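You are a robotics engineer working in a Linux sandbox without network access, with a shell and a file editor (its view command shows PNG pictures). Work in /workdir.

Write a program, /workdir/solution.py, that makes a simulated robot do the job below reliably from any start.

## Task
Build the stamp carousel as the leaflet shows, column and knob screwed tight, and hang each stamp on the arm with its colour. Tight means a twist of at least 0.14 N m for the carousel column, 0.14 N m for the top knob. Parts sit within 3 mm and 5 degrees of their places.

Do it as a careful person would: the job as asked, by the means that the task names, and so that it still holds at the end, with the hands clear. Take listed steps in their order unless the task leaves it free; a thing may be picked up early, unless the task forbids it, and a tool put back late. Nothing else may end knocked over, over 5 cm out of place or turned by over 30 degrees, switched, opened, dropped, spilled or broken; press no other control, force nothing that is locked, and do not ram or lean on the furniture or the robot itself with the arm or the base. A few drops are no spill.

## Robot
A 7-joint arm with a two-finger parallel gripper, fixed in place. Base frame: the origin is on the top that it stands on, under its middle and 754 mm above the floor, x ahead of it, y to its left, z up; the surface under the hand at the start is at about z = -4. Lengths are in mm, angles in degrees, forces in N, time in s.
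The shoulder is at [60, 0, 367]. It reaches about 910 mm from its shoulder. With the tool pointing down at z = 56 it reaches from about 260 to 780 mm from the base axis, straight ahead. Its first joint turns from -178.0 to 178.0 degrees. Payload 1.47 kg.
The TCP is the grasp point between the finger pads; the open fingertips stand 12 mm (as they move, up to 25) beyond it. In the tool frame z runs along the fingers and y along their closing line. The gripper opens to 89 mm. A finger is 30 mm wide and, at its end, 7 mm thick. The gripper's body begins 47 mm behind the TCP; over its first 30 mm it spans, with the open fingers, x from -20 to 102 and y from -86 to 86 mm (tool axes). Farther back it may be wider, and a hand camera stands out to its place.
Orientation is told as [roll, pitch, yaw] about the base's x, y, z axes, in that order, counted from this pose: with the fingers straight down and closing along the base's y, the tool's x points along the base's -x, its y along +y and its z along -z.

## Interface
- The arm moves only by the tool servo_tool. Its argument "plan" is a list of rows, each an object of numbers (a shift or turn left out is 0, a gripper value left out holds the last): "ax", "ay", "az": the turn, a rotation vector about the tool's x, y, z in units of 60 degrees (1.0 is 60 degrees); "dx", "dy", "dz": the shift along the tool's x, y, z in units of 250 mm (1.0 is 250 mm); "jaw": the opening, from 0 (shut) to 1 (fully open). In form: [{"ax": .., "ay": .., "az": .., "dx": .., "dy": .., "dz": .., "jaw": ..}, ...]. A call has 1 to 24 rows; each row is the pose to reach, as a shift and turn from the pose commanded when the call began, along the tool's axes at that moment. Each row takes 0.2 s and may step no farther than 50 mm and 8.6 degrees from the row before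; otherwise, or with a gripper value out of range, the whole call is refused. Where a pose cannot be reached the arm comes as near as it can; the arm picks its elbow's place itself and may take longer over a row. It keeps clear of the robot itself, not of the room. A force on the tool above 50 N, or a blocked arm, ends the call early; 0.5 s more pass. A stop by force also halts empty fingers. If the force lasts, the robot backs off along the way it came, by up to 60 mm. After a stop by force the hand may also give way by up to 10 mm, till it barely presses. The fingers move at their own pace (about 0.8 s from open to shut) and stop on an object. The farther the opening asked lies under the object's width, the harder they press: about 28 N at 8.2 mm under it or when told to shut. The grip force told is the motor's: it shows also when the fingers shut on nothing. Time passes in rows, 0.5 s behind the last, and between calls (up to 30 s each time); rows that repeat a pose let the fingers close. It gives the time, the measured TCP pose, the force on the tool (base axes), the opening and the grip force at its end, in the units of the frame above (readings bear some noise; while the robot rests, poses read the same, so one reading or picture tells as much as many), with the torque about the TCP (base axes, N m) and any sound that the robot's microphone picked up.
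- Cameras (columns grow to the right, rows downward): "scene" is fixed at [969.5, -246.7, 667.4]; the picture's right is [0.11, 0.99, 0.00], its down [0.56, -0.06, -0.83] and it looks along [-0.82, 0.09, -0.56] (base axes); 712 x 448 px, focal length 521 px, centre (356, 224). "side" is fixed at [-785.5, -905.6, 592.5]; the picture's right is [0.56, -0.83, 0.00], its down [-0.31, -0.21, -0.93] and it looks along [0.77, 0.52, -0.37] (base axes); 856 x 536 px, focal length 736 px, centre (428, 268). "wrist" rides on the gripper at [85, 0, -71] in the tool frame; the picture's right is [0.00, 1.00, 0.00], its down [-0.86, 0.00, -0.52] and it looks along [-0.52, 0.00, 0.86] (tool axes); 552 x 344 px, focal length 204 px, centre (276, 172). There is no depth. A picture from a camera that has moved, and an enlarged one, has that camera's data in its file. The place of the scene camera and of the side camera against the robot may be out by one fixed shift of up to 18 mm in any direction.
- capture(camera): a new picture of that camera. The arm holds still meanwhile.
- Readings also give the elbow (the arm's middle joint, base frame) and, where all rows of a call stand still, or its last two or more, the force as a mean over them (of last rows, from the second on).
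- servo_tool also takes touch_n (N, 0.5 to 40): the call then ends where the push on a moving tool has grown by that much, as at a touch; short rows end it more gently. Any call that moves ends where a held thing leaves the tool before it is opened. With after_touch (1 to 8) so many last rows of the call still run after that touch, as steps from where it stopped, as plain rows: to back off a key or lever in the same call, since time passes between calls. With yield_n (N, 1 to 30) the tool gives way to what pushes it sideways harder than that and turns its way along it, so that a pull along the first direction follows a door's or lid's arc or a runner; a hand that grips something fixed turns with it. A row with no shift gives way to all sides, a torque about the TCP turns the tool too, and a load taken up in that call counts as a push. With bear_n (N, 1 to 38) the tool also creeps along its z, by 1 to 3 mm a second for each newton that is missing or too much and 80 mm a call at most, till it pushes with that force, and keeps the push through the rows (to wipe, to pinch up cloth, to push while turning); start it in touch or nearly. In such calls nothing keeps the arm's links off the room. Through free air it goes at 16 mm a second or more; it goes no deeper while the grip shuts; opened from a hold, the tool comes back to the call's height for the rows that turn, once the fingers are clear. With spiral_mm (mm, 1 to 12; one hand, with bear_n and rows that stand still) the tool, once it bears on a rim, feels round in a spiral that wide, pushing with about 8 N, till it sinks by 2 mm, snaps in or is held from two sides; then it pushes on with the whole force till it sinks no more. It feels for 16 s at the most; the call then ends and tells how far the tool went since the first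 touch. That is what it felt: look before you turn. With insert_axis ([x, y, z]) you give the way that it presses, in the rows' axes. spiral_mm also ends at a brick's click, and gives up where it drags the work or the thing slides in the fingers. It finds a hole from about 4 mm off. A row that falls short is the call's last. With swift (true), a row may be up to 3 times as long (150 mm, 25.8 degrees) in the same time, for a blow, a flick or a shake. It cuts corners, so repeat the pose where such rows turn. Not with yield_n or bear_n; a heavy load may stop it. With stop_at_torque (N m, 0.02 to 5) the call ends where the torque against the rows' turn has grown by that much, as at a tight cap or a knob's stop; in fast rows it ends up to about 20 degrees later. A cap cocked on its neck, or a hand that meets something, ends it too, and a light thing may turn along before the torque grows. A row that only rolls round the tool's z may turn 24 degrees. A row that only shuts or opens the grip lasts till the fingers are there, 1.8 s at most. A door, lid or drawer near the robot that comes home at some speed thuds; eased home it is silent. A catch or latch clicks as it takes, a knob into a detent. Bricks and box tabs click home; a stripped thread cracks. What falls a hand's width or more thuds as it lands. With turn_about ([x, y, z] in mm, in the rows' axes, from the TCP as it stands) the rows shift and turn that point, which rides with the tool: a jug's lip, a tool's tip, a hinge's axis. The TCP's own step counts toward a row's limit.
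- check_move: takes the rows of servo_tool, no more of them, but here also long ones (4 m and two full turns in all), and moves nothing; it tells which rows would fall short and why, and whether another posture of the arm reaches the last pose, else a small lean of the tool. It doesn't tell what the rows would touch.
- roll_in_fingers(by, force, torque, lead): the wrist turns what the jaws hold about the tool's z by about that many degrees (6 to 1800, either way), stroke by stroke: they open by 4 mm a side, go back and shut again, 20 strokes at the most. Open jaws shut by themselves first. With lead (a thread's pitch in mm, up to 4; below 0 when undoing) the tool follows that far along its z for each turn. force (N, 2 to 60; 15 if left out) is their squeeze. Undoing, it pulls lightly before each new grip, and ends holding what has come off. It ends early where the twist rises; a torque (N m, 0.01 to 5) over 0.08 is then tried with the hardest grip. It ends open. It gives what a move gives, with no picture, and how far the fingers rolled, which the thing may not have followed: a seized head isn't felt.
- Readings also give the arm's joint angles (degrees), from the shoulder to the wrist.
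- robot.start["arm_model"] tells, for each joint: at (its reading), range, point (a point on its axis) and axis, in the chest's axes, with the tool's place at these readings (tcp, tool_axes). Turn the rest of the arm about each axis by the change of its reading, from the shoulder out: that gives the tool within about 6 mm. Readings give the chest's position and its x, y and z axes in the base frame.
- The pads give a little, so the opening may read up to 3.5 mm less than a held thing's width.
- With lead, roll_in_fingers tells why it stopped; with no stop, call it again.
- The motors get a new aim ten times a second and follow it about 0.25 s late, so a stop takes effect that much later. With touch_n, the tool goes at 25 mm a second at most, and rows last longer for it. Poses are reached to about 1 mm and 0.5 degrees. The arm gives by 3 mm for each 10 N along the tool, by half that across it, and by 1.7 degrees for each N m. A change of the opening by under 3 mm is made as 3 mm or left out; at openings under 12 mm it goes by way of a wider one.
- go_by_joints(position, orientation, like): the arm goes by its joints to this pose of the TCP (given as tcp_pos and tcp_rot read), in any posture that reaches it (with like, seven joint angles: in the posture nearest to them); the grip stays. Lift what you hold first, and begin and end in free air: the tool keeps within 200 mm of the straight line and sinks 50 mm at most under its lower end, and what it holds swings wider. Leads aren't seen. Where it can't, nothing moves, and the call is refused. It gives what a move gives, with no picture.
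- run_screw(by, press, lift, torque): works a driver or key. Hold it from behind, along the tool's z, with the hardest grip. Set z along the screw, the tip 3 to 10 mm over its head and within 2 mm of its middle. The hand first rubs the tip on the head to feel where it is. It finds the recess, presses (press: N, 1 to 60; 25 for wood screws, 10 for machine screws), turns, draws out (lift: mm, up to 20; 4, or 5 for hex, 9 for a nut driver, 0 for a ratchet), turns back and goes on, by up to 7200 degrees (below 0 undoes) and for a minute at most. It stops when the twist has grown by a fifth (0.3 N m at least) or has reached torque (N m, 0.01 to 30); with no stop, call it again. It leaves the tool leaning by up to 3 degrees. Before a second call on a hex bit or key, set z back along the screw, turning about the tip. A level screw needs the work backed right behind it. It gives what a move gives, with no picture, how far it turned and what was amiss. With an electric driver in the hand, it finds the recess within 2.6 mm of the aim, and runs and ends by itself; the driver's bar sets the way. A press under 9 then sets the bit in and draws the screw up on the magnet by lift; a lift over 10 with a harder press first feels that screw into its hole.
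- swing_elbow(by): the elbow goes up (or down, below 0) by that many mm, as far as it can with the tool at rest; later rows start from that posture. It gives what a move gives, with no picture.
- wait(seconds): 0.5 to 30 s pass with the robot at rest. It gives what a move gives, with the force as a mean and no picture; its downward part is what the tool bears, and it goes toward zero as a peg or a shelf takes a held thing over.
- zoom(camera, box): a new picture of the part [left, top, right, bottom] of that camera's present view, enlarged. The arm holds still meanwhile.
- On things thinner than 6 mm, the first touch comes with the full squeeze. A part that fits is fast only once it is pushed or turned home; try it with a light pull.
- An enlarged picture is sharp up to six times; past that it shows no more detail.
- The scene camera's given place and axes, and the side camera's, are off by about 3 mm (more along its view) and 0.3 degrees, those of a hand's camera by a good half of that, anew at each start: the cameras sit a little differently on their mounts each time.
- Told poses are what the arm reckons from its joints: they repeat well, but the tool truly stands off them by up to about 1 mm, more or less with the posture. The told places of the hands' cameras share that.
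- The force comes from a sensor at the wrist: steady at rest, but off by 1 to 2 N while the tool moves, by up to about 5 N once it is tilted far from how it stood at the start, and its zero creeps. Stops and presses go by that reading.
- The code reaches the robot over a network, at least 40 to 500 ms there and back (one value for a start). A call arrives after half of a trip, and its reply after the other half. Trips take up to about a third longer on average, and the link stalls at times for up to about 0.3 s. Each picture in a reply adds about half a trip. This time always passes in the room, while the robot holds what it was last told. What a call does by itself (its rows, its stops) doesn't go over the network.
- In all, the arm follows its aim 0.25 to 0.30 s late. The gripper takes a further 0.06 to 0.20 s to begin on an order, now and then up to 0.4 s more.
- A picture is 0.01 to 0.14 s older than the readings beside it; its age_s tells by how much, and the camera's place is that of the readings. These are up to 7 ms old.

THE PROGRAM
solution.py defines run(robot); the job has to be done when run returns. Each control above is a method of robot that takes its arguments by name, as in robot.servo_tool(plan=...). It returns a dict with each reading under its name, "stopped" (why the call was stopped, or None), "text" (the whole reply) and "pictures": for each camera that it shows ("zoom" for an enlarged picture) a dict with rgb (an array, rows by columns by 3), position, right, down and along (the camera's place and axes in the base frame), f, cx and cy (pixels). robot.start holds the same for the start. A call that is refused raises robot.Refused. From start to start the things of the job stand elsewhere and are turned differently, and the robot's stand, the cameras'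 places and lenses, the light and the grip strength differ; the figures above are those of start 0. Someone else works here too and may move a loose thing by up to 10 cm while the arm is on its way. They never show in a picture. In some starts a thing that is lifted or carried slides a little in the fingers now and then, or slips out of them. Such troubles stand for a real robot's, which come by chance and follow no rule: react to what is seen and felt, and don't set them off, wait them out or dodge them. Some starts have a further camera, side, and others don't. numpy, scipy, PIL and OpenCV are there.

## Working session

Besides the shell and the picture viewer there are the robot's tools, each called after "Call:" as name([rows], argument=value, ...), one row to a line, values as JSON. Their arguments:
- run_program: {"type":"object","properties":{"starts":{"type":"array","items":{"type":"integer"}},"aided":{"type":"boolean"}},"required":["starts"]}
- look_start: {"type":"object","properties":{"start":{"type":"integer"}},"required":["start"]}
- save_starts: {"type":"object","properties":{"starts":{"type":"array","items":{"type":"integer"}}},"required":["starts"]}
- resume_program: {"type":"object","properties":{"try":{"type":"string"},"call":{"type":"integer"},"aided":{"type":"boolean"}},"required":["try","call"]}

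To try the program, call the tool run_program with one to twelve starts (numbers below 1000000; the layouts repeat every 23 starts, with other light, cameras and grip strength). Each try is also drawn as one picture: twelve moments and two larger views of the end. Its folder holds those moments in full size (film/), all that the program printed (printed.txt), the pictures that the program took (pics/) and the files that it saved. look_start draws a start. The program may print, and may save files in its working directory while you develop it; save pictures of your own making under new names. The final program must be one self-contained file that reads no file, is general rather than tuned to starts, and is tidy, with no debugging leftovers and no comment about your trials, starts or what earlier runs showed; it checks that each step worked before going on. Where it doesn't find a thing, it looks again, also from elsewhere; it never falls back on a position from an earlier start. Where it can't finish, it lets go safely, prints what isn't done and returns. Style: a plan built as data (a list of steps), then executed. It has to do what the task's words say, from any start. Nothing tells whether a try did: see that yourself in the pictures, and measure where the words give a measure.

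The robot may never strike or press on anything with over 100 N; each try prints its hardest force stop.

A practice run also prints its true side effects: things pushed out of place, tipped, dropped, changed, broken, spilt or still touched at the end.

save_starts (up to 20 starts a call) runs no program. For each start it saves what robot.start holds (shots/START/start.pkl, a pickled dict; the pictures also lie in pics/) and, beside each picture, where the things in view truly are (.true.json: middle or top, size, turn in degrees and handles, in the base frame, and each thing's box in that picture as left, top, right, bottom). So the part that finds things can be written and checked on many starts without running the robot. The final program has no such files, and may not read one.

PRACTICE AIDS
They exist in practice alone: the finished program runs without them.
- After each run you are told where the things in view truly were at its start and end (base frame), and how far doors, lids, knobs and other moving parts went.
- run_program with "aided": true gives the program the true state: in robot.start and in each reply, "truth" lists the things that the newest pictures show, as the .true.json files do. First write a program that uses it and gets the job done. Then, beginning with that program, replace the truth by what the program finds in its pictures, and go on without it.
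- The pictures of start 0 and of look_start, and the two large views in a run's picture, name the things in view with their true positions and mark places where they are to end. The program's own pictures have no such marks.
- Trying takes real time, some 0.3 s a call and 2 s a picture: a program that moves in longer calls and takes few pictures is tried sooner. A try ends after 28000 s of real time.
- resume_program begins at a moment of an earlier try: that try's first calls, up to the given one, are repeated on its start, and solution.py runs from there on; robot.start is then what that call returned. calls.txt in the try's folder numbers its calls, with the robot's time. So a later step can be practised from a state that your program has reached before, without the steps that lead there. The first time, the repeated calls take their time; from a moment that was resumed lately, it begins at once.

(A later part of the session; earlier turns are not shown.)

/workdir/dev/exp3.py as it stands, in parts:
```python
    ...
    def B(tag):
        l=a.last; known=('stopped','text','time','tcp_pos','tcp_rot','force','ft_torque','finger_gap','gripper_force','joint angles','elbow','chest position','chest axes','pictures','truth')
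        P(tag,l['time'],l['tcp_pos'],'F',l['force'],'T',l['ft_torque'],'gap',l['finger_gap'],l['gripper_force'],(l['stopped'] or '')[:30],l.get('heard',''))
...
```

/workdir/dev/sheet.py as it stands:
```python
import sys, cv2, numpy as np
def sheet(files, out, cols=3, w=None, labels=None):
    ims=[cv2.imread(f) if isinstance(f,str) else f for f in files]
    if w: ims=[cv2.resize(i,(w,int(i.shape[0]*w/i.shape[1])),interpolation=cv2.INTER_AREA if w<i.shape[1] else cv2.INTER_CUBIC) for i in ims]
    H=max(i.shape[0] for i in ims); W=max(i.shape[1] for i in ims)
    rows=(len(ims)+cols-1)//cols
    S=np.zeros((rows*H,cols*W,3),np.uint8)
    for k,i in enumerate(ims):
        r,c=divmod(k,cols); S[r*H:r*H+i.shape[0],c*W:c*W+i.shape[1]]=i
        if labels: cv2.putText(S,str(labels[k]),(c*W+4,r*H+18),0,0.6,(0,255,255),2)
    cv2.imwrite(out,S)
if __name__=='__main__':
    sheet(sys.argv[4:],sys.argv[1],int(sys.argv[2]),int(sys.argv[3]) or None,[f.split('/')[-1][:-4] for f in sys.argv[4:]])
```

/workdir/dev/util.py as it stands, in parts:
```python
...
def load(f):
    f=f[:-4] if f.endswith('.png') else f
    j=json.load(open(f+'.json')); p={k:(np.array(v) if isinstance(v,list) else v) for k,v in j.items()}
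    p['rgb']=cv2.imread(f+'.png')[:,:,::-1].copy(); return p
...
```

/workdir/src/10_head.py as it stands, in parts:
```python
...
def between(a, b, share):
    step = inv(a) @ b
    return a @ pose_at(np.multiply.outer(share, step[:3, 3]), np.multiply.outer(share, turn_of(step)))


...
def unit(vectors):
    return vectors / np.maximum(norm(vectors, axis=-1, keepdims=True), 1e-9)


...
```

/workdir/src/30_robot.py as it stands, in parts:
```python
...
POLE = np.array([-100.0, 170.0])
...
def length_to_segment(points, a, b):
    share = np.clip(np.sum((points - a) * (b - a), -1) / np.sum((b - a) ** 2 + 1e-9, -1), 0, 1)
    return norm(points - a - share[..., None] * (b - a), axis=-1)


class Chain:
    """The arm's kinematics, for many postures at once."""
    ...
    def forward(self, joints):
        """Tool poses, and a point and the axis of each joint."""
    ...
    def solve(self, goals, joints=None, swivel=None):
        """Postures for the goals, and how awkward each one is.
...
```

Call:
run_program(starts=[2,3,4,9,10,11,14,16,17,22], aided=true)

```text
start 2: the program ran to its end; ended at 578 s after 377 calls; force stops 0; side effects: none; picture: runs/021_start2/film.png
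truly, at the start (base frame, mm): carousel foot middle [269.0, -98.0, 12.0], turned -85.0 degrees; spacer tube middle [168.0, 275.0, 46.0], turned -83.0 degrees; round stamp middle [210.0, -593.0, 31.0], turned 99.0 degrees; round stamp middle [169.0, -210.0, 31.0], turned -121.0 degrees; round stamp middle [82.0, -272.0, 31.0], turned -162.0 degrees; round stamp middle [267.0, -599.0, 31.0], turned -163.0 degrees; large wheel middle [216.0, 121.0, 9.0], turned -73.0 degrees; round stamp middle [237.0, -340.0, 31.0], turned -100.0 degrees; round stamp middle [386.0, -164.0, 31.0], turned -99.0 degrees; round stamp middle [309.0, -417.0, 31.0], turned 173.0 degrees; round stamp middle [319.0, -477.0, 31.0], turned 119.0 degrees; small wheel middle [351.0, -279.0, 9.0], turned -179.0 degrees; carousel column middle [108.0, 267.0, 110.0], turned -83.0 degrees; top knob middle [57.0, 285.0, 8.0], turned -37.0 degrees; neighbouring cable flap middle [583.0, -308.0, 37.0], turned to 90.8 degrees (shut 0.0, open 105.0); leaflet middle [479.0, 163.0, 130.0], turned -85.0 degrees
truly, at the end (base frame, mm): carousel foot middle [270.0, -100.0, 12.0], turned -87.0 degrees; spacer tube middle [269.0, -100.0, 151.0], turned 40.0 degrees; round stamp middle [208.0, -119.0, 84.0], turned -33.0 degrees; round stamp middle [289.0, -161.0, 84.0], turned -86.0 degrees; round stamp middle [330.0, -80.0, 84.0], turned 170.0 degrees; round stamp middle [250.0, -39.0, 84.0], turned 92.0 degrees; large wheel middle [269.0, -100.0, 104.0], turned -162.0 degrees; round stamp middle [237.0, -340.0, 31.0], turned -100.0 degrees; round stamp middle [386.0, -164.0, 31.0], turned -99.0 degrees; round stamp middle [309.0, -417.0, 31.0], turned 173.0 degrees; round stamp middle [319.0, -477.0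, 31.0], turned 119.0 degrees; small wheel middle [269.0, -100.0, 198.0], turned -161.0 degrees; carousel column middle [270.0, -100.0, 118.0], turned 80.0 degrees; top knob middle [57.0, 285.0, 8.0], turned -37.0 degrees; peg board middle [167.0, 275.0, 13.0], turned -82.0 degrees
truly, parts that move: neighbouring cable flap turns from 0 (shut) to 105 (open) degrees: 90.8 at the start, 90.8 to 90.8 on the way, 90.8 at the end
screw on knob - the arm would fall short on its route
screw on knob - the arm would fall short on its route
screw on knob - the arm would fall short on its route
screw on knob - the arm would fall short on its route
screw on knob - the arm would fall short on its route
screw on knob - the arm would fall short on its route
Stopped: the arm would fall short on its route.
Not done: screw on the knob; tighten the knob; hang the white stamp; hang the teal stamp; hang the purple stamp; hang the orange stamp; inspect the carousel

start 3: the program ran to its end; ended at 1138 s after 575 calls; force stops 0; side effects: none; picture: runs/021_start3/film.png
truly, at the start (base frame, mm): carousel foot middle [229.0, -193.0, 14.0], turned -103.0 degrees; spacer tube middle [275.0, 196.0, 48.0], turned -98.0 degrees; round stamp middle [-27.0, -395.0, 33.0], turned -71.0 degrees; round stamp middle [358.0, -218.0, 33.0], turned -91.0 degrees; round stamp middle [48.0, -518.0, 33.0], turned 24.0 degrees; round stamp middle [196.0, -451.0, 33.0], turned -21.0 degrees; large wheel middle [252.0, 33.0, 11.0], turned -60.0 degrees; round stamp middle [232.0, -520.0, 33.0], turned 160.0 degrees; round stamp middle [211.0, -337.0, 33.0], turned 173.0 degrees; round stamp middle [173.0, -557.0, 33.0], turned 102.0 degrees; round stamp middle [72.0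, -382.0, 33.0], turned -126.0 degrees; small wheel middle [330.0, -374.0, 11.0], turned -72.0 degrees; carousel column middle [215.0, 204.0, 112.0], turned -98.0 degrees; top knob middle [303.0, 258.0, 10.0], turned 59.0 degrees; neighbouring cable flap middle [525.0, -448.0, 39.0], turned to 97.2 degrees (shut 0.0, open 105.0)
truly, at the end (base frame, mm): carousel foot middle [229.0, -197.0, 14.0], turned -103.0 degrees; spacer tube middle [229.0, -197.0, 153.0], turned -174.0 degrees; round stamp middle [292.0, -204.0, 86.0], turned -122.0 degrees; round stamp middle [237.0, -133.0, 86.0], turned 84.0 degrees; round stamp middle [165.0, -189.0, 86.0], turned -131.0 degrees; round stamp middle [221.0, -260.0, 86.0], turned -10.0 degrees; large wheel middle [229.0, -197.0, 106.0], turned -7.0 degrees; round stamp middle [269.0, -201.0, 180.0], turned -12.0 degrees; round stamp middle [233.0, -157.0, 180.0], turned 153.0 degrees; round stamp middle [189.0, -192.0, 180.0], turned 81.0 degrees; round stamp middle [224.0, -236.0, 180.0], turned -115.0 degrees; small wheel middle [229.0, -197.0, 200.0], turned -6.0 degrees; carousel column middle [229.0, -197.0, 120.0], turned 10.0 degrees; top knob middle [229.0, -197.0, 223.0], turned 172.0 degrees
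truly, parts that move: neighbouring cable flap turns from 0 (shut) to 105 (open) degrees: 97.2 at the start, 97.2 to 97.2 on the way, 97.2 at the end

start 4: the program ran to its end; ended at 810 s after 522 calls; force stops 0; side effects: car teal is still touched; picture: runs/021_start4/film.png
truly, at the start (base frame, mm): carousel foot middle [277.0, -259.0, 13.0], turned -89.0 degrees; spacer tube middle [297.0, 96.0, 47.0], turned -91.0 degrees; round stamp middle [380.0, -769.0, 32.0], turned 22.0 degrees; round stamp middle [141.0, -288.0, 32.0], turned -75.0 degrees; round stamp middle [80.0, -574.0, 32.0], turned 22.0 degrees; round stamp middle [338.0, -621.0, 32.0], turned 152.0 degrees; large wheel middle [258.0, -61.0, 10.0], turned -70.0 degrees; round stamp middle [67.0, -398.0, 32.0], turned -166.0 degrees; round stamp middle [117.0, -344.0, 32.0], turned -159.0 degrees; round stamp middle [270.0, -723.0, 32.0], turned -21.0 degrees; round stamp middle [211.0, -479.0, 32.0], turned 88.0 degrees; small wheel middle [355.0, -460.0, 10.0], turned -45.0 degrees; carousel column middle [237.0, 97.0, 111.0], turned -91.0 degrees; top knob middle [278.0, 153.0, 9.0], turned -160.0 degrees
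truly, at the end (base frame, mm): carousel foot middle [276.0, -259.0, 13.0], turned -89.0 degrees; spacer tube middle [276.0, -258.0, 152.0], turned 83.0 degrees; round stamp middle [264.0, -322.0, 85.0], turned 101.0 degrees; round stamp middle [339.0, -271.0, 85.0], turned -147.0 degrees; round stamp middle [288.0, -195.0, 85.0], turned -83.0 degrees; round stamp middle [213.0, -247.0, 85.0], turned -81.0 degrees; large wheel middle [276.0, -259.0, 105.0], turned -101.0 degrees; round stamp middle [67.0, -398.0, 32.0], turned -166.0 degrees; round stamp middle [117.0, -344.0, 32.0], turned -159.0 degrees; round stamp middle [375.0, -226.0, 349.0], turned -59.0 degrees; round stamp middle [236.0, -253.0, 177.0], turned 144.0 degrees; small wheel middle [276.0, -259.0, 199.0], turned -97.0 degrees; carousel column middle [276.0, -259.0, 119.0], turned 65.0 degrees; top knob middle [276.0, -259.0, 222.0], turned -39.0 degrees; leaflet middle [524.0, -20.0, 131.0], turned -90.0 degrees
truly, parts that move: neighbouring cable flap turns from 0 (shut) to 105 (open) degrees: 100 at the start, 100 to 100 on the way, 100 at the end
hang yellow stamp - the yellow stamp is not where it was
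hang teal stamp - stopped in row 11: the force on the tool changed by as much as was ask
hang teal stamp - there is no free way within the arm's reach
hang teal stamp - there is no free way within the arm's reach
hang teal stamp - there is no free way within the arm's reach
hang teal stamp - there is no free way within the arm's reach
hang teal stamp - there is no free way within the arm's reach
Stopped: there is no free way within the arm's reach.
Not done: hang the teal stamp; hang the purple stamp; hang the orange stamp; inspect the carousel

start 9: the program ran to its end; ended at 569 s after 256 calls; force stops 0; side effects: none; picture: runs/021_start9/film.png
truly, at the start (base frame, mm): carousel foot middle [436.0, -194.0, 13.0], turned -53.0 degrees; spacer tube middle [226.0, 128.0, 47.0], turned -63.0 degrees; round stamp middle [658.0, -445.0, 33.0], turned 127.0 degrees; round stamp middle [470.0, -561.0, 33.0], turned 38.0 degrees; round stamp middle [736.0, -478.0, 33.0], turned -127.0 degrees; round stamp middle [635.0, -178.0, 33.0], turned 115.0 degrees; large wheel middle [272.0, -57.0, 10.0], turned -23.0 degrees; round stamp middle [584.0, -423.0, 33.0], turned -96.0 degrees; round stamp middle [345.0, -330.0, 33.0], turned 177.0 degrees; round stamp middle [482.0, -374.0, 33.0], turned 90.0 degrees; round stamp middle [728.0, -409.0, 33.0], turned 37.0 degrees; small wheel middle [672.0, -298.0, 10.0], turned 42.0 degrees; carousel column middle [172.0, 101.0, 111.0], turned -63.0 degrees; top knob middle [308.0, 201.0, 10.0], turned -128.0 degrees; leaflet middle [499.0, 169.0, 132.0], turned -52.0 degrees; peg board middle [226.0, 128.0, 15.0], turned -63.0 degrees
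truly, at the end (base frame, mm): carousel foot middle [436.0, -194.0, 13.0], turned -53.0 degrees; spacer tube middle [225.0, 128.0, 47.0], turned -63.0 degrees; round stamp middle [658.0, -445.0, 33.0], turned 127.0 degrees; round stamp middle [470.0, -561.0, 33.0], turned 38.0 degrees; round stamp middle [781.0, -606.0, 15.0], turned -166.0 degrees; round stamp middle [455.0, -255.0, 83.0], turned 103.0 degrees; large wheel middle [436.0, -194.0, 106.0], turned 16.0 degrees; round stamp middle [584.0, -423.0, 33.0], turned -96.0 degrees; round stamp middle [345.0, -330.0, 33.0], turned 177.0 degrees; round stamp middle [482.0, -374.0, 33.0], turned 90.0 degrees; round stamp middle [728.0, -409.0, 33.0], turned 37.0 degrees; small wheel middle [672.0, -298.0, 10.0], turned 42.0 degrees; carousel column middle [436.0, -194.0, 120.0], turned 95.0 degrees; top knob middle [308.0, 201.0, 10.0], turned -128.0 degrees
truly, parts that move: neighbouring cable flap turns from 0 (shut) to 105 (open) degrees: 94.1 at the start, 94.1 to 94.1 on the way, 94.1 at the end
hang green stamp - the green stamp slipped out of the fingers
hang green stamp - there is no free way within the arm's reach
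hang green stamp - there is no free way within the arm's reach
hang green stamp - there is no free way within the arm's reach
hang green stamp - there is no free way within the arm's reach
hang green stamp - there is no free way within the arm's reach
Stopped: there is no free way within the arm's reach.
Not done: hang the green stamp; hang the blue stamp; hang the red stamp; slide on the spacer; slide on the small wheel; screw on the knob; tighten the knob; hang the white stamp; hang the teal stamp; hang the purple stamp; hang the orange stamp; inspect the carousel

start 10: the program ran to its end; ended at 1260 s after 623 calls; force stops 0; side effects: none; picture: runs/021_start10/film.png
truly, at the start (base frame, mm): carousel foot middle [240.0, -23.0, 5.0], turned -78.0 degrees; spacer tube middle [214.0, 340.0, 39.0], turned -83.0 degrees; round stamp middle [61.0, -216.0, 25.0], turned -122.0 degrees; round stamp middle [170.0, -244.0, 25.0], turned -71.0 degrees; round stamp middle [248.0, -265.0, 25.0], turned -111.0 degrees; round stamp middle [408.0, -475.0, 25.0], turned -144.0 degrees; large wheel middle [221.0, 179.0, 2.0], turned -62.0 degrees; round stamp middle [174.0, -145.0, 25.0], turned 133.0 degrees; round stamp middle [283.0, -389.0, 25.0], turned -66.0 degrees; round stamp middle [134.0, -331.0, 25.0], turned 42.0 degrees; round stamp middle [385.0, -305.0, 25.0], turned -114.0 degrees; small wheel middle [373.0, -193.0, 2.0], turned -62.0 degrees; carousel column middle [154.0, 333.0, 103.0], turned -83.0 degrees; top knob middle [318.0, 435.0, 2.0], turned -109.0 degrees; leaflet middle [483.0, 259.0, 124.0], turned -85.0 degrees; peg board middle [214.0, 340.0, 7.0], turned -83.0 degrees
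truly, at the end (base frame, mm): carousel foot middle [237.0, -24.0, 5.0], turned -86.0 degrees; spacer tube middle [237.0, -24.0, 144.0], turned -178.0 degrees; round stamp middle [270.0, -79.0, 77.0], turned -63.0 degrees; round stamp middle [293.0, 9.0, 77.0], turned -24.0 degrees; round stamp middle [205.0, 32.0, 77.0], turned -8.0 degrees; round stamp middle [182.0, -56.0, 77.0], turned 61.0 degrees; large wheel middle [237.0, -23.0, 97.0], turned -60.0 degrees; round stamp middle [259.0, -57.0, 171.0], turned 121.0 degrees; round stamp middle [272.0, -1.0, 171.0], turned 18.0 degrees; round stamp middle [215.0, 10.0, 171.0], turned -29.0 degrees; round stamp middle [203.0, -46.0, 171.0], turned -20.0 degrees; small wheel middle [237.0, -24.0, 191.0], turned -57.0 degrees; carousel column middle [237.0, -24.0, 112.0], turned 81.0 degrees; top knob middle [237.0, -24.0, 214.0], turned 150.0 degrees
truly, parts that move: neighbouring cable flap turns from 0 (shut) to 105 (open) degrees: 100 at the start, 100 to 100 on the way, 100 at the end
hang yellow stamp - the yellow stamp is not where it was
hang yellow stamp - the yellow stamp is not where it was
inspect carousel - the wheels were out of line

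start 11: the program ran to its end; ended at 1364 s after 725 calls; force stops 0; side effects: none; picture: runs/021_start11/film.png
truly, at the start (base frame, mm): carousel foot middle [203.0, -202.0, 4.0], turned -99.0 degrees; spacer tube middle [301.0, 171.0, 38.0], turned -95.0 degrees; round stamp middle [336.0, -199.0, 24.0], turned 151.0 degrees; round stamp middle [158.0, -544.0, 24.0], turned 29.0 degrees; round stamp middle [147.0, -349.0, 24.0], turned -52.0 degrees; round stamp middle [134.0, -634.0, 24.0], turned -118.0 degrees; large wheel middle [244.0, -1.0, 1.0], turned 148.0 degrees; round stamp middle [88.0, -558.0, 24.0], turned -151.0 degrees; round stamp middle [217.0, -621.0, 24.0], turned 166.0 degrees; round stamp middle [256.0, -532.0, 24.0], turned -80.0 degrees; round stamp middle [165.0, -409.0, 24.0], turned 82.0 degrees; small wheel middle [304.0, -428.0, 1.0], turned -101.0 degrees; carousel column middle [241.0, 175.0, 102.0], turned -95.0 degrees; top knob middle [288.0, 214.0, 7.0], turned 100.0 degrees; leaflet middle [522.0, -11.0, 123.0], turned -99.0 degrees; neighbouring cable flap middle [509.0, -494.0, 29.0], turned to 100.0 degrees (shut 0.0, open 105.0)
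truly, at the end (base frame, mm): carousel foot middle [203.0, -202.0, 4.0], turned -99.0 degrees; spacer tube middle [203.0, -202.0, 143.0], turned 6.0 degrees; round stamp middle [266.0, -215.0, 76.0], turned -86.0 degrees; round stamp middle [217.0, -139.0, 76.0], turned 105.0 degrees; round stamp middle [141.0, -188.0, 76.0], turned -91.0 degrees; round stamp middle [190.0, -264.0, 76.0], turned 126.0 degrees; large wheel middle [204.0, -202.0, 96.0], turned -12.0 degrees; round stamp middle [242.0, -212.0, 170.0], turned -177.0 degrees; round stamp middle [213.0, -163.0, 170.0], turned 72.0 degrees; round stamp middle [164.0, -192.0, 170.0], turned -3.0 degrees; round stamp middle [193.0, -242.0, 170.0], turned 53.0 degrees; small wheel middle [203.0, -202.0, 190.0], turned -14.0 degrees; carousel column middle [203.0, -202.0, 110.0], turned 29.0 degrees; top knob middle [203.0, -202.0, 213.0], turned -153.0 degrees
truly, parts that move: neighbouring cable flap turns from 0 (shut) to 105 (open) degrees: 100 at the start, 100 to 100 on the way, 100 at the end
tighten knob - the knob takes a twist of only 0.04 N m
inspect carousel - the wheels were out of line
inspect carousel - the wheels were out of line
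inspect carousel - the wheels were out of line

start 14: the program ran to its end; ended at 577 s after 400 calls; force stops 0; side effects: none; picture: runs/021_start14/film.png
truly, at the start (base frame, mm): carousel foot middle [274.0, -86.0, 13.0], turned -98.0 degrees; spacer tube middle [277.0, 287.0, 47.0], turned -102.0 degrees; round stamp middle [177.0, -438.0, 32.0], turned 77.0 degrees; round stamp middle [57.0, -276.0, 32.0], turned 63.0 degrees; round stamp middle [182.0, -222.0, 32.0], turned 159.0 degrees; round stamp middle [294.0, -361.0, 32.0], turned 134.0 degrees; large wheel middle [260.0, 120.0, 10.0], turned -72.0 degrees; round stamp middle [223.0, -479.0, 32.0], turned 63.0 degrees; round stamp middle [241.0, -435.0, 32.0], turned 158.0 degrees; round stamp middle [190.0, -340.0, 32.0], turned -134.0 degrees; round stamp middle [303.0, -483.0, 32.0], turned 89.0 degrees; small wheel middle [300.0, -256.0, 10.0], turned 90.0 degrees; carousel column middle [219.0, 299.0, 111.0], turned -102.0 degrees; top knob middle [348.0, 314.0, 16.0], turned -53.0 degrees; leaflet middle [528.0, 129.0, 131.0], turned -100.0 degrees; peg board middle [277.0, 287.0, 14.0], turned -102.0 degrees
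truly, at the end (base frame, mm): carousel foot middle [274.0, -89.0, 13.0], turned -99.0 degrees; spacer tube middle [274.0, -89.0, 152.0], turned -163.0 degrees; round stamp middle [231.0, -40.0, 85.0], turned 134.0 degrees; round stamp middle [227.0, -132.0, 85.0], turned -27.0 degrees; round stamp middle [317.0, -136.0, 85.0], turned 159.0 degrees; round stamp middle [322.0, -45.0, 85.0], turned -77.0 degrees; large wheel middle [274.0, -88.0, 105.0], turned 132.0 degrees; round stamp middle [223.0, -479.0, 32.0], turned 63.0 degrees; round stamp middle [241.0, -435.0, 32.0], turned 158.0 degrees; round stamp middle [190.0, -340.0, 32.0], turned -134.0 degrees; round stamp middle [303.0, -483.0, 32.0], turned 89.0 degrees; small wheel middle [300.0, -256.0, 10.0], turned 90.0 degrees; carousel column middle [274.0, -89.0, 119.0], turned 49.0 degrees; top knob middle [348.0, 314.0, 15.0], turned -53.0 degrees
truly, parts that move: neighbouring cable flap turns from 0 (shut) to 105 (open) degrees: 92 at the start, 92 to 92 on the way, 92 at the end
hang blue stamp - the blue stamp is not where it was
slide on spacer - the column does not show in its place
slide on spacer - the column does not show in its place
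slide on spacer - the column does not show in its place
slide on spacer - the column does not show in its place
slide on spacer - the column does not show in its place
slide on spacer - the column does not show in its place
Stopped: the column does not show in its place.
Not done: slide on the spacer; slide on the small wheel; screw on the knob; tighten the knob; hang the white stamp; hang the teal stamp; hang the purple stamp; hang the orange stamp; inspect the carousel

start 16: the program ran to its end; ended at 839 s after 445 calls; force stops 0; side effects: none; picture: runs/021_start16/film.png
truly, at the start (base frame, mm): carousel foot middle [234.0, -108.0, 6.0], turned -74.0 degrees; spacer tube middle [264.0, 269.0, 40.0], turned -88.0 degrees; round stamp middle [42.0, -236.0, 25.0], turned 29.0 degrees; round stamp middle [390.0, -456.0, 25.0], turned -122.0 degrees; round stamp middle [9.0, -374.0, 25.0], turned -114.0 degrees; round stamp middle [281.0, -506.0, 25.0], turned 157.0 degrees; large wheel middle [252.0, 113.0, 3.0], turned -65.0 degrees; round stamp middle [142.0, -307.0, 25.0], turned 74.0 degrees; round stamp middle [399.0, -80.0, 25.0], turned 5.0 degrees; round stamp middle [287.0, -370.0, 25.0], turned 0.0 degrees; round stamp middle [227.0, -296.0, 25.0], turned -103.0 degrees; small wheel middle [341.0, -270.0, 3.0], turned -3.0 degrees; carousel column middle [204.0, 267.0, 104.0], turned -88.0 degrees; top knob middle [237.0, 324.0, 2.0], turned 83.0 degrees; leaflet middle [501.0, 167.0, 124.0], turned -88.0 degrees; neighbouring cable flap middle [581.0, -309.0, 31.0], turned to 96.6 degrees (shut 0.0, open 105.0)
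truly, at the end (base frame, mm): carousel foot middle [235.0, -109.0, 6.0], turned -76.0 degrees; spacer tube middle [235.0, -109.0, 145.0], turned 72.0 degrees; round stamp middle [201.0, -55.0, 78.0], turned 154.0 degrees; round stamp middle [181.0, -143.0, 78.0], turned -3.0 degrees; round stamp middle [269.0, -164.0, 78.0], turned -172.0 degrees; round stamp middle [290.0, -75.0, 78.0], turned 65.0 degrees; large wheel middle [235.0, -109.0, 98.0], turned 122.0 degrees; round stamp middle [142.0, -307.0, 25.0], turned 74.0 degrees; round stamp middle [399.0, -80.0, 25.0], turned 5.0 degrees; round stamp middle [287.0, -370.0, 25.0], turned 0.0 degrees; round stamp middle [227.0, -296.0, 25.0], turned -103.0 degrees; small wheel middle [235.0, -109.0, 192.0], turned 120.0 degrees; carousel column middle [235.0, -109.0, 112.0], turned 99.0 degrees; top knob middle [235.0, -109.0, 222.0], turned 118.0 degrees; neighbouring cable flap middle [581.0, -309.0, 31.0], turned to 96.6 degrees (shut 0.0, open 105.0)
truly, parts that move: neighbouring cable flap turns from 0 (shut) to 105 (open) degrees: 96.6 at the start, 96.6 to 96.6 on the way, 96.6 at the end
tighten column - the arm would fall short on its route
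tighten column - the arm fell short of its goal
tighten column - the arm fell short of its goal
tighten column - the arm fell short of its goal
tighten knob - there is no free way within the arm's reach
tighten knob - there is no free way within the arm's reach
tighten knob - there is no free way within the arm's reach
tighten knob - there is no free way within the arm's reach
tighten knob - there is no free way within the arm's reach
tighten knob - there is no free way within the arm's reach
Stopped: there is no free way within the arm's reach.
Not done: tighten the knob; hang the white stamp; hang the teal stamp; hang the purple stamp; hang the orange stamp; inspect the carousel

start 17: the program ran to its end; ended at 537 s after 342 calls; force stops 0; side effects: none; picture: runs/021_start17/film.png
truly, at the start (base frame, mm): carousel foot middle [225.0, -223.0, 5.0], turned -39.0 degrees; spacer tube middle [402.0, 120.0, 39.0], turned -131.0 degrees; round stamp middle [-7.0, -426.0, 25.0], turned 41.0 degrees; round stamp middle [26.0, -257.0, 25.0], turned -146.0 degrees; round stamp middle [-121.0, -293.0, 25.0], turned -171.0 degrees; round stamp middle [-69.0, -209.0, 25.0], turned -58.0 degrees; large wheel middle [294.0, -1.0, 2.0], turned -84.0 degrees; round stamp middle [-85.0, -424.0, 25.0], turned -76.0 degrees; round stamp middle [-43.0, -354.0, 25.0], turned -129.0 degrees; round stamp middle [131.0, -337.0, 25.0], turned -18.0 degrees; round stamp middle [-7.0, -561.0, 25.0], turned -33.0 degrees; small wheel middle [93.0, -474.0, 2.0], turned 157.0 degrees; carousel column middle [357.0, 159.0, 103.0], turned -131.0 degrees; top knob middle [477.0, 84.0, 14.0], turned -40.0 degrees; neighbouring cable flap middle [279.0, -572.0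, 30.0], turned to 100.0 degrees (shut 0.0, open 105.0)
truly, at the end (base frame, mm): carousel foot middle [225.0, -224.0, 5.0], turned -38.0 degrees; spacer tube middle [224.0, -224.0, 144.0], turned -84.0 degrees; round stamp middle [161.0, -212.0, 77.0], turned 30.0 degrees; round stamp middle [213.0, -287.0, 77.0], turned -172.0 degrees; round stamp middle [287.0, -235.0, 77.0], turned 30.0 degrees; round stamp middle [236.0, -160.0, 77.0], turned 65.0 degrees; large wheel middle [224.0, -224.0, 97.0], turned 170.0 degrees; round stamp middle [-85.0, -424.0, 25.0], turned -76.0 degrees; round stamp middle [-43.0, -354.0, 25.0], turned -129.0 degrees; round stamp middle [131.0, -337.0, 25.0], turned -18.0 degrees; round stamp middle [-7.0, -561.0, 25.0], turned -33.0 degrees; small wheel middle [224.0, -223.0, 191.0], turned 171.0 degrees; carousel column middle [225.0, -224.0, 111.0], turned 128.0 degrees; top knob middle [477.0, 84.0, 14.0], turned -40.0 degrees; leaflet middle [512.0, -166.0, 124.0], turned -131.0 degrees; neighbouring cable flap middle [279.0, -572.0, 30.0], turned to 100.0 degrees (shut 0.0, open 105.0)
truly, parts that move: neighbouring cable flap turns from 0 (shut) to 105 (open) degrees: 100 at the start, 100 to 100 on the way, 100 at the end
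screw on knob - there is no free way within the arm's reach
screw on knob - there is no free way within the arm's reach
screw on knob - there is no free way within the arm's reach
screw on knob - there is no free way within the arm's reach
screw on knob - there is no free way within the arm's reach
screw on knob - there is no free way within the arm's reach
Stopped: there is no free way within the arm's reach.
Not done: screw on the knob; tighten the knob; hang the white stamp; hang the teal stamp; hang the purple stamp; hang the orange stamp; inspect the carousel

start 22: the program ran to its end; ended at 1158 s after 678 calls; force stops 0; side effects: none; picture: runs/021_start22/film.png
truly, at the start (base frame, mm): carousel foot middle [259.0, -29.0, 7.0], turned -95.0 degrees; spacer tube middle [292.0, 320.0, 41.0], turned -95.0 degrees; round stamp middle [-9.0, -168.0, 26.0], turned -91.0 degrees; round stamp middle [351.0, -148.0, 26.0], turned 87.0 degrees; round stamp middle [260.0, -518.0, 26.0], turned 131.0 degrees; round stamp middle [189.0, -145.0, 26.0], turned -85.0 degrees; large wheel middle [267.0, 162.0, 4.0], turned -70.0 degrees; round stamp middle [126.0, -204.0, 26.0], turned -79.0 degrees; round stamp middle [141.0, -322.0, 26.0], turned 102.0 degrees; round stamp middle [145.0, -456.0, 26.0], turned 39.0 degrees; round stamp middle [328.0, -468.0, 26.0], turned 22.0 degrees; small wheel middle [331.0, -317.0, 4.0], turned -30.0 degrees; carousel column middle [232.0, 326.0, 105.0], turned -95.0 degrees; top knob middle [286.0, 380.0, 3.0], turned -168.0 degrees; neighbouring cable flap middle [527.0, -293.0, 32.0], turned to 88.3 degrees (shut 0.0, open 105.0)
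truly, at the end (base frame, mm): carousel foot middle [261.0, -29.0, 7.0], turned -97.0 degrees; spacer tube middle [261.0, -30.0, 146.0], turned 75.0 degrees; round stamp middle [223.0, 22.0, 79.0], turned 46.0 degrees; round stamp middle [210.0, -68.0, 79.0], turned 138.0 degrees; round stamp middle [300.0, -81.0, 79.0], turned 30.0 degrees; round stamp middle [313.0, 9.0, 79.0], turned 42.0 degrees; large wheel middle [261.0, -30.0, 99.0], turned 127.0 degrees; round stamp middle [239.0, 4.0, 173.0], turned -45.0 degrees; round stamp middle [227.0, -52.0, 173.0], turned -150.0 degrees; round stamp middle [284.0, -62.0, 173.0], turned -30.0 degrees; round stamp middle [294.0, -7.0, 173.0], turned -127.0 degrees; small wheel middle [261.0, -29.0, 193.0], turned 124.0 degrees; carousel column middle [261.0, -29.0, 113.0], turned 149.0 degrees; top knob middle [261.0, -29.0, 216.0], turned -59.0 degrees
truly, parts that move: neighbouring cable flap turns from 0 (shut) to 105 (open) degrees: 88.3 at the start, 88.3 to 88.3 on the way, 88.3 at the end
hang green stamp - the green stamp was off its seat
hang red stamp - the red stamp was off its seat
inspect carousel - the wheels were out of line
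```

```bash
cd /workdir && cat > tr <<'E'
#!/bin/bash
# tr RUN before after [nth trouble] [width]
n=$(grep -n TROUBLE runs/$1/log.txt | sed -n "${4:-1}p" | cut -d: -f1)
sed -n "$((n-$2)),$((n+$3))p" runs/$1/log.txt | sed 's/  */ /g; s/, /,/g; s/\[ /[/g; s/^ *[0-9]* //; s/servo t [0-9.]* //; s/stopped in row/row/; s/the force on the tool changed.*/touch/; s/Tz [-0-9.]* //' | cut -c1-${5:-125}
E
mv tr tb; chmod +x tb; ./tb 021_start9 9 0; echo; grep -h "check" runs/021_start2/log.txt runs/021_start16/log.txt | cut -c1-330 | sed -n '1p;$p'; echo; ./tb 021_start4 11 1 2; echo; ./tb 021_start16 2 0 2 300; grep "route column" runs/021_start16/log.txt
```

```text
fit #236 Sstamp q 0.85 [730.9 -409.2 -1.9] tilt 0.2 yaw 0.0 E [2.7 -0.2 -1.4] tt 0
#238 [599.8,-376.8,393.7] F [-1.08,0.37,0.8] gap 37.2 [-36,11,1,110,10,20,-13] 
#239 [731.4,-474.8,139.6] F [-1.0,0.4,0.7] gap 37.2 [-37,67,2,62,9,11,-14] 
fit #240 Lstamp q 0.99 [738.3 -477.6 -2.9] tilt 0.1 yaw -0.0 E [2.3 0.4 -2.4] tt 0
#241 [731.7,-474.8,76.6] F [-0.7,0.0,1.2] gap 37.2 [-37,77,4,54,8,10,-15] {'touch_n': 6} 
fit #242 Lstamp q 0.95 [738.3 -477.5 -3.7] tilt 0.2 yaw -0.0 E [2.2 0.5 -3.2] tt 0
#243 [731.6,-474.8,76.1] F [-1.07,0.33,1.1] gap 22.9 [-37,77,4,54,8,10,-15] 
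#244 [730.9,-474.2,136.2] F [-0.9,0.4,0.5] gap 22.9 [-37,67,3,62,9,12,-15] 
#245 [718.0,-463.9,338.8] F [-1.0,0.3,1.1] gap 0.0 [-36,45,0,68,8,28,-11] STOP row 7: the held thing left the tool; the comma
TROUBLE the green stamp slipped out of the fingers

 622   #362 check would fall short: row 3 (row 3: the arm would meet the robot's body; short by 34.0 mm and 0.0 degrees; another posture of the arm reaches the last pose)
 326   #91 check would fall short: row 9, 10, 11 (row 9: the arm would meet the robot's body; short by 0.0 mm and 17.0 degrees; another posture of the arm reaches the last pose)

fit #511 Sstamp q 0.82 [269.1 -722.1 -4.9] tilt 0.1 yaw -0.0 E [-0.9 0.8 -3.4] tt 0
#512 [269.3,-720.3,73.8] F [-0.12,0.32,-0.1] gap 22.8 [-73,64,-1,68,0,28,1] 
#513 [269.1,-720.4,133.5] F [0.1,0.3,-0.5] gap 22.4 [-73,57,-1,70,1,33,1] 
#514 [225.3,-575.1,393.4] F [0.2,0.3,-0.5] gap 22.4 [-73,9,-1,102,0,50,1] 
#515 go_by t 800.0 [375.0,-224.4,392.4] F [-0.2,0.2,-0.2] gap 22.4 [-28,-19,3,127,-20,73,96] 
fit #516 Sstamp q 0.86 [114.3 -344.1 -4.9] tilt 0.1 yaw 0.0 E [-2.7 -0.1 -3.4] tt 0
#518 [289.7,-183.9,237.0] F [0.1,0.3,-0.4] gap 22.4 [-30,-28,3,161,-24,50,105] 
fit #519 Sstamp q 0.97 [295.3 -171.8 166.3] tilt 19.0 yaw 79.9 E [1.6 4.4 5. ] tt 0
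HOLD teal stamp [3.21 -0.09 -4.3 ] turn [0.18 -18.85 0.03] q 0.97 E [1.6 4.4 5. ] tt 0
#520 [293.5,-177.5,229.7] F [0.4,0.0,0.1] gap 22.4 [-32,-21,19,159,-39,56,127] 
#521 [287.8,-208.1,229.5] F [0.7,1.7,-0.1] gap 22.4 [-35,-20,16,159,-43,53,125] {'touch_n': 4} STOP row 11: touch
TROUBLE row 11: touch
STEP hang teal stamp

fit #102 column q 0.82 [234.3 -108.6 13.7] tilt 0.2 yaw -0.0 E [-0.4 0.3 -2.1] tt 0
#103 [234.2,-108.9,218.0] F [0.0,0.0,0.1] gap 24.0 [-72,-66,46,172,44,72,-51] {'touch_n': 8} {'out of reach,approached as far as the arm can': "row 5 (row 5: the arm would meet the robot's body; short by 3.0 mm and 0.0 degrees)"}
TROUBLE the arm fell short of its goal
 258   route column cost 2.1 lean -0 [ 62. -17.   0. 107.  -0.  90.   2.]
 316   route column cost 5.4 lean -0 [-98. -33.  48. 111.  24.  92. -10.]
 327   route column cost 5.5 lean -0 [-98. -33.  48. 111.  24.  92. -40.]
 337   route column cost 5.7 lean -0 [-98. -33.  48. 111.  24.  92. -70.]
 350   route column cost 5.7 lean -0 [-98. -33.  48. 111.  24.  92. -70.]
 363   route column cost 5.8 lean -0 [ -98.  -33.   48.  111.   24.   92. -100.]
 377   route column cost 6.0 lean -0 [  35.  -33.  -48.  111.  -24.   92. -144.]
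```

```bash
cd /workdir/dev && python show.py 021_start4 519 021_start14 $(grep -m1 -B12 "TROUBLE the column" ../runs/021_start14/log.txt | grep "column q" | sed 's/.*#\([0-9]*\) .*/\1/' | head -2) && grep -m1 -B12 "TROUBLE the column" ../runs/021_start14/log.txt | grep fit | cut -c1-120; cat > k1.py <<'E'
from v import *
import re
st=pickle.load(open('/workdir/shots/0/start.pkl','rb')); ch=Chain(st); D=[]
for f in sorted(glob.glob('/workdir/runs/02[01]_*/log.txt')):
    prev=None
    for l in open(f):
        m=re.search(r'#(\d+) (\w+) t ([\d.]+) .* gap \S+ \[(.*?)\]',l)
        if m:
            q=np.array(eval(m[4]),float); t=float(m[3])
            if prev is not None and m[2]=='servo' and 'out of' not in l and abs(q-prev[0]).max()>10: D.append((prev[0],q,t-prev[1],f.split('/')[3],m[1]))
            prev=q,t
pickle.dump(D,open('k1.pkl','wb'))
A=np.array([d[0] for d in D]);B=np.array([d[1] for d in D]);T=np.array([d[2] for d in D])
a,b=ch.forward(A)[0],ch.forward(B)[0]; J=A.copy()
for s in np.linspace(0,1,7)[1:]:
    J,c=ch.solve(np.array([between(x,y,s) for x,y in zip(a,b)]),J)
e=B-J; k=np.argsort(-abs(e[:,0]))
print(len(D),np.percentile(abs(e[:,0]),[50,80,95,99]))
seen=set()
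for i in k[:150]:
    key=(D[i][3],tuple((A[i][:3]//8)))
    if key in seen: continue
    seen.add(key); print(D[i][3][4:],D[i][4],'%.0fs'%T[i],A[i].astype(int),B[i].astype(int),e[i].round().astype(int)[[0,2]])
    if len(seen)>15: break
E
python k1.py
```

```text
 650     fit #332 spacer q 0.94 [274.3 -88.4 116.8] tilt 0.3 yaw -0.0 E [0.4 0.7 0.8] tt 0
 650     fit #333 column q 0.49 [273.2 -87.8  18.2] tilt 0.4 yaw 0.0 E [-0.   1.1 -0.6] tt 0
 653     fit #337 column q 0.48 [273.6 -87.9  18.4] tilt 0.4 yaw 0.0 E [ 0.   0.5 -0.3] tt 0
 655     fit #339 column q 0.46 [273.2 -88.   18.3] tilt 0.5 yaw 0.0 E [ 0.1  1.2 -0.4] tt 0
 656     fit #341 column q 0.43 [273.2 -87.9  18.4] tilt 0.4 yaw 0.0 E [-0.1  1.  -0.3] tt 0
1703 [0.5  1.31 3.05 9.9 ]
start2 57 6s [ 72 -27  -1 131  -1  57   0] [172 -37 -39 129 -30  63  24] [ 73 -57]
start4 90 5s [ 72 -27  -2 131  -1  56   0] [172 -36 -39 129 -30  63  24] [ 73 -57]
start1 385 2s [-47 -42  -1 167  -3  51  24] [-23 -51 -21 158 -20  68  40] [ 24 -20]
start7 399 8s [-18 -38  -1 166   0  52 -78] [-33 -39  16 166  13  52  87] [ 19 -20]
start1 79 3s [-40 -41  -9 160  -6  62  56] [-22 -18 -22 105  -7  92  57] [ 16 -12]
start0 383 7s [ -6 -55 -41 167 -36  66 -76] [-26 -47 -21 168 -18  58  84] [ 16 -17]
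start11 236 5s [-141  -28   47  123   23   87   12] [-108  -29   36  176   35   42    9] [ 15 -20]
start7 384 4s [-17 -41  -3 167   1  52 -50] [-24 -41   9 167   5  52  50] [ 14 -15]
start10 92 7s [ 24 -67 -51 181 -51  66 -95] [ 24 -67 -51 181 -52  66  80] [-12  14]
start10 107 8s [ 40 -92 -69 178 -69  92 -82] [ 25 -68 -52 181 -53  68  81] [-12  13]
start10 90 5s [  14  -68  -24  176  -24   71 -107] [ 24 -67 -51 181 -51  66 -95] [-11  13]
start10 97 8s [ 39 -91 -68 179 -68  91 -82] [ 25 -68 -52 181 -52  67  81] [-11  13]
start7 105 2s [-33 -36  18 169  15  47  26] [-24 -43   6 162   5  61  33] [ 10 -10]
start22 126 6s [  31  -61  -55  177  -54   63 -137] [  5 -46 -20 180 -20  46  15] [-10  14]
start11 154 2s [-70 -29  20 172  16  36 -96] [ -78  -47   23  163   19   63 -101] [-7  7]
start5 273 3s [  4   0 -39 174  -4  15  -1] [ -1 -20 -29 122  -9  85   4] [-7  6]
```

View /workdir/dev/a.png

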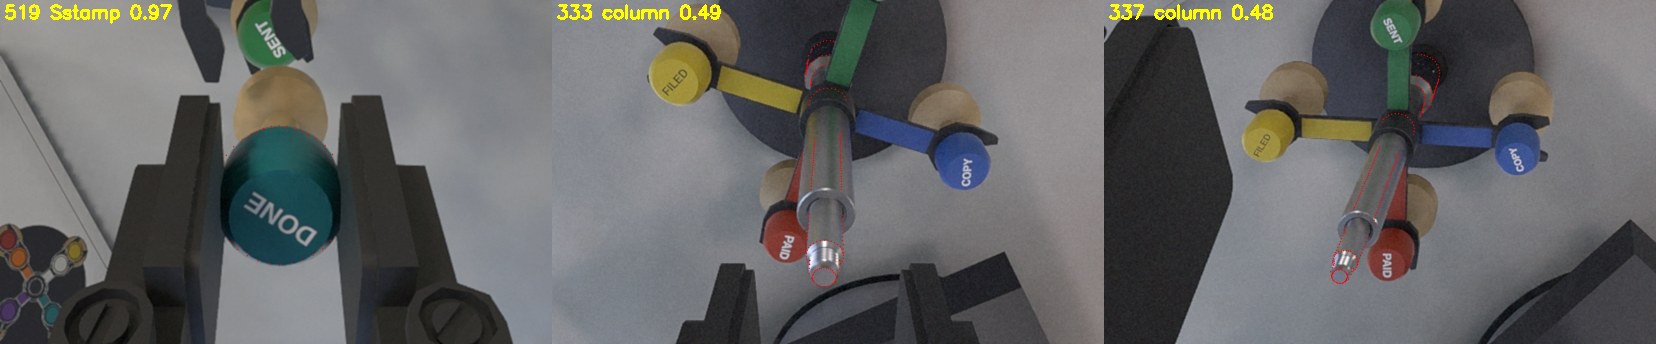

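```bash
cd /workdir/dev && cat > k2.py <<'E'
from v import *
import re
st=pickle.load(open('/workdir/shots/0/start.pkl','rb')); ch=Chain(st); F=[];B=[]
for f in sorted(glob.glob('/workdir/runs/0[12]*/log.txt')):
    for l in open(f):
        m=re.search(r'#(\d+) (\w+) t ([\d.]+) .* gap \S+ \[(.*?)\]',l)
        if m: (B if "robot's body" in l else F).append(eval(m[4]))
F=np.unique(np.array(F,float),axis=0);B=np.array(B,float)
def feat(J):
    T,p,a=ch.forward(J); e,w=p[:,3],p[:,4]; h=e+30*(unit(w-e)-a[:,3])
    s=ch.shoulder[:2]
    return np.c_[length_to_segment(POLE,s,h[:,:2]),length_to_segment(POLE,s,e[:,:2]),length_to_segment(POLE,s,p[:,2,:2]),length_to_segment(POLE,e[:,:2],w[:,:2]),e,a[:,3]*10]
np.set_printoptions(precision=0)
print(np.c_[B,feat(B)].astype(int))
f=feat(F); seen=set()
for i in np.argsort(f[:,1]):
    k=tuple(F[i,:4]//15)
    if k in seen: continue
    seen.add(k); print(np.r_[F[i],f[i]].astype(int))
    if len(seen)>17: break
print(ch.forward(np.zeros((1,7)))[1][0].round())
E
python k2.py
```

```text
[[ -44  -43   -4  161   -3   62   39  109   73   35   73  -58  109  617    7    6    0]
 [ -44  -43   -4  160   -3   62   39  109   73   35   73  -58  109  617    7    6    0]
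 [ -57  -45    7  157    5   67   31   93   76   47   76  -27  146  611    7    6    0]
 [ -57  -45    7  157    5   68   31   93   76   47   76  -27  146  611    7    6    0]
 [ -72  -66   46  172   44   72  -51  123  129   99  143   17  252  519    5    4   -6]
 [ -72  -66   46  172   43   72  -81  123  129   99  143   17  252  519    5    4   -6]
 [ -73  -68   47  172   45   73 -112  126  133  103  149   21  258  509    5    4   -6]]
[-44 -43  -4 160  -3  62  39 109  73  35  73 -58 109 617   7   6   0]
[-53 -44  15 135  16  67 -13 100  75  38  75 -29 141 613   6   7  -1]
[-47 -42  -2 167  -3  51  24 107  76  37  76 -48 113 619   7   6   0]
[-57 -45   7 157   5  68  31  93  76  47  76 -27 146 611   7   6   0]
[-33 -39  16 166  13  53  87 132  91  69  91 -53  91 626   3   9  -1]
[-32 -39  14 166  12  52  88 134  93  72  93 -55  87 626   3   9  -1]
[-24 -43   6 162   5  61  33 141 100  91 100 -85  70 616   3   9   0]
[-24 -42   9 167   5  52  50 141 100  92 100 -80  71 619   2   9  -1]
[ -28  -46  -20  168  -17   57   84  141  102   75  102 -104   67  606    6    7    2]
[-64 -39  -1 136  -1  62   1 115 104  79 104  -3 128 627   9   4   0]
[ -27  -47  -21  160  -17   65   55  144  104   78  104 -109   65  602    6    7    2]
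[ -20  -47    4  159    0   66   53  143  105  104  105 -106   64  605    2    9    0]
[-23 -45  -3 159  -5  64  48 146 105  94 105 -97  64 611   4   9   0]
[ -24  -47  -11  168   -6   64   27  145  106   90  106 -107   63  604    5    8    1]
[-38 -35  10 164   8  50  65 146 108  71 108 -33  84 636   4   8   0]
[-27 -44 -21 158 -16  65  59 150 110  80 110 -98  59 611   6   7   2]
[-40 -35 -10 168  -8  46  43 144 112  69 112 -42  73 636   7   6   0]
[-30 -36   0 137   0  59  -1 157 115  84 115 -52  64 634   5   8   0]
[[  60.    0.  367.]
 [  60.    0.  367.]
 [  60.    0.  660.]
 [ 113.    0.  660.]
 [  35.    0. 1003.]
 [  35.    0. 1003.]
 [ -41.    0. 1100.]]
```

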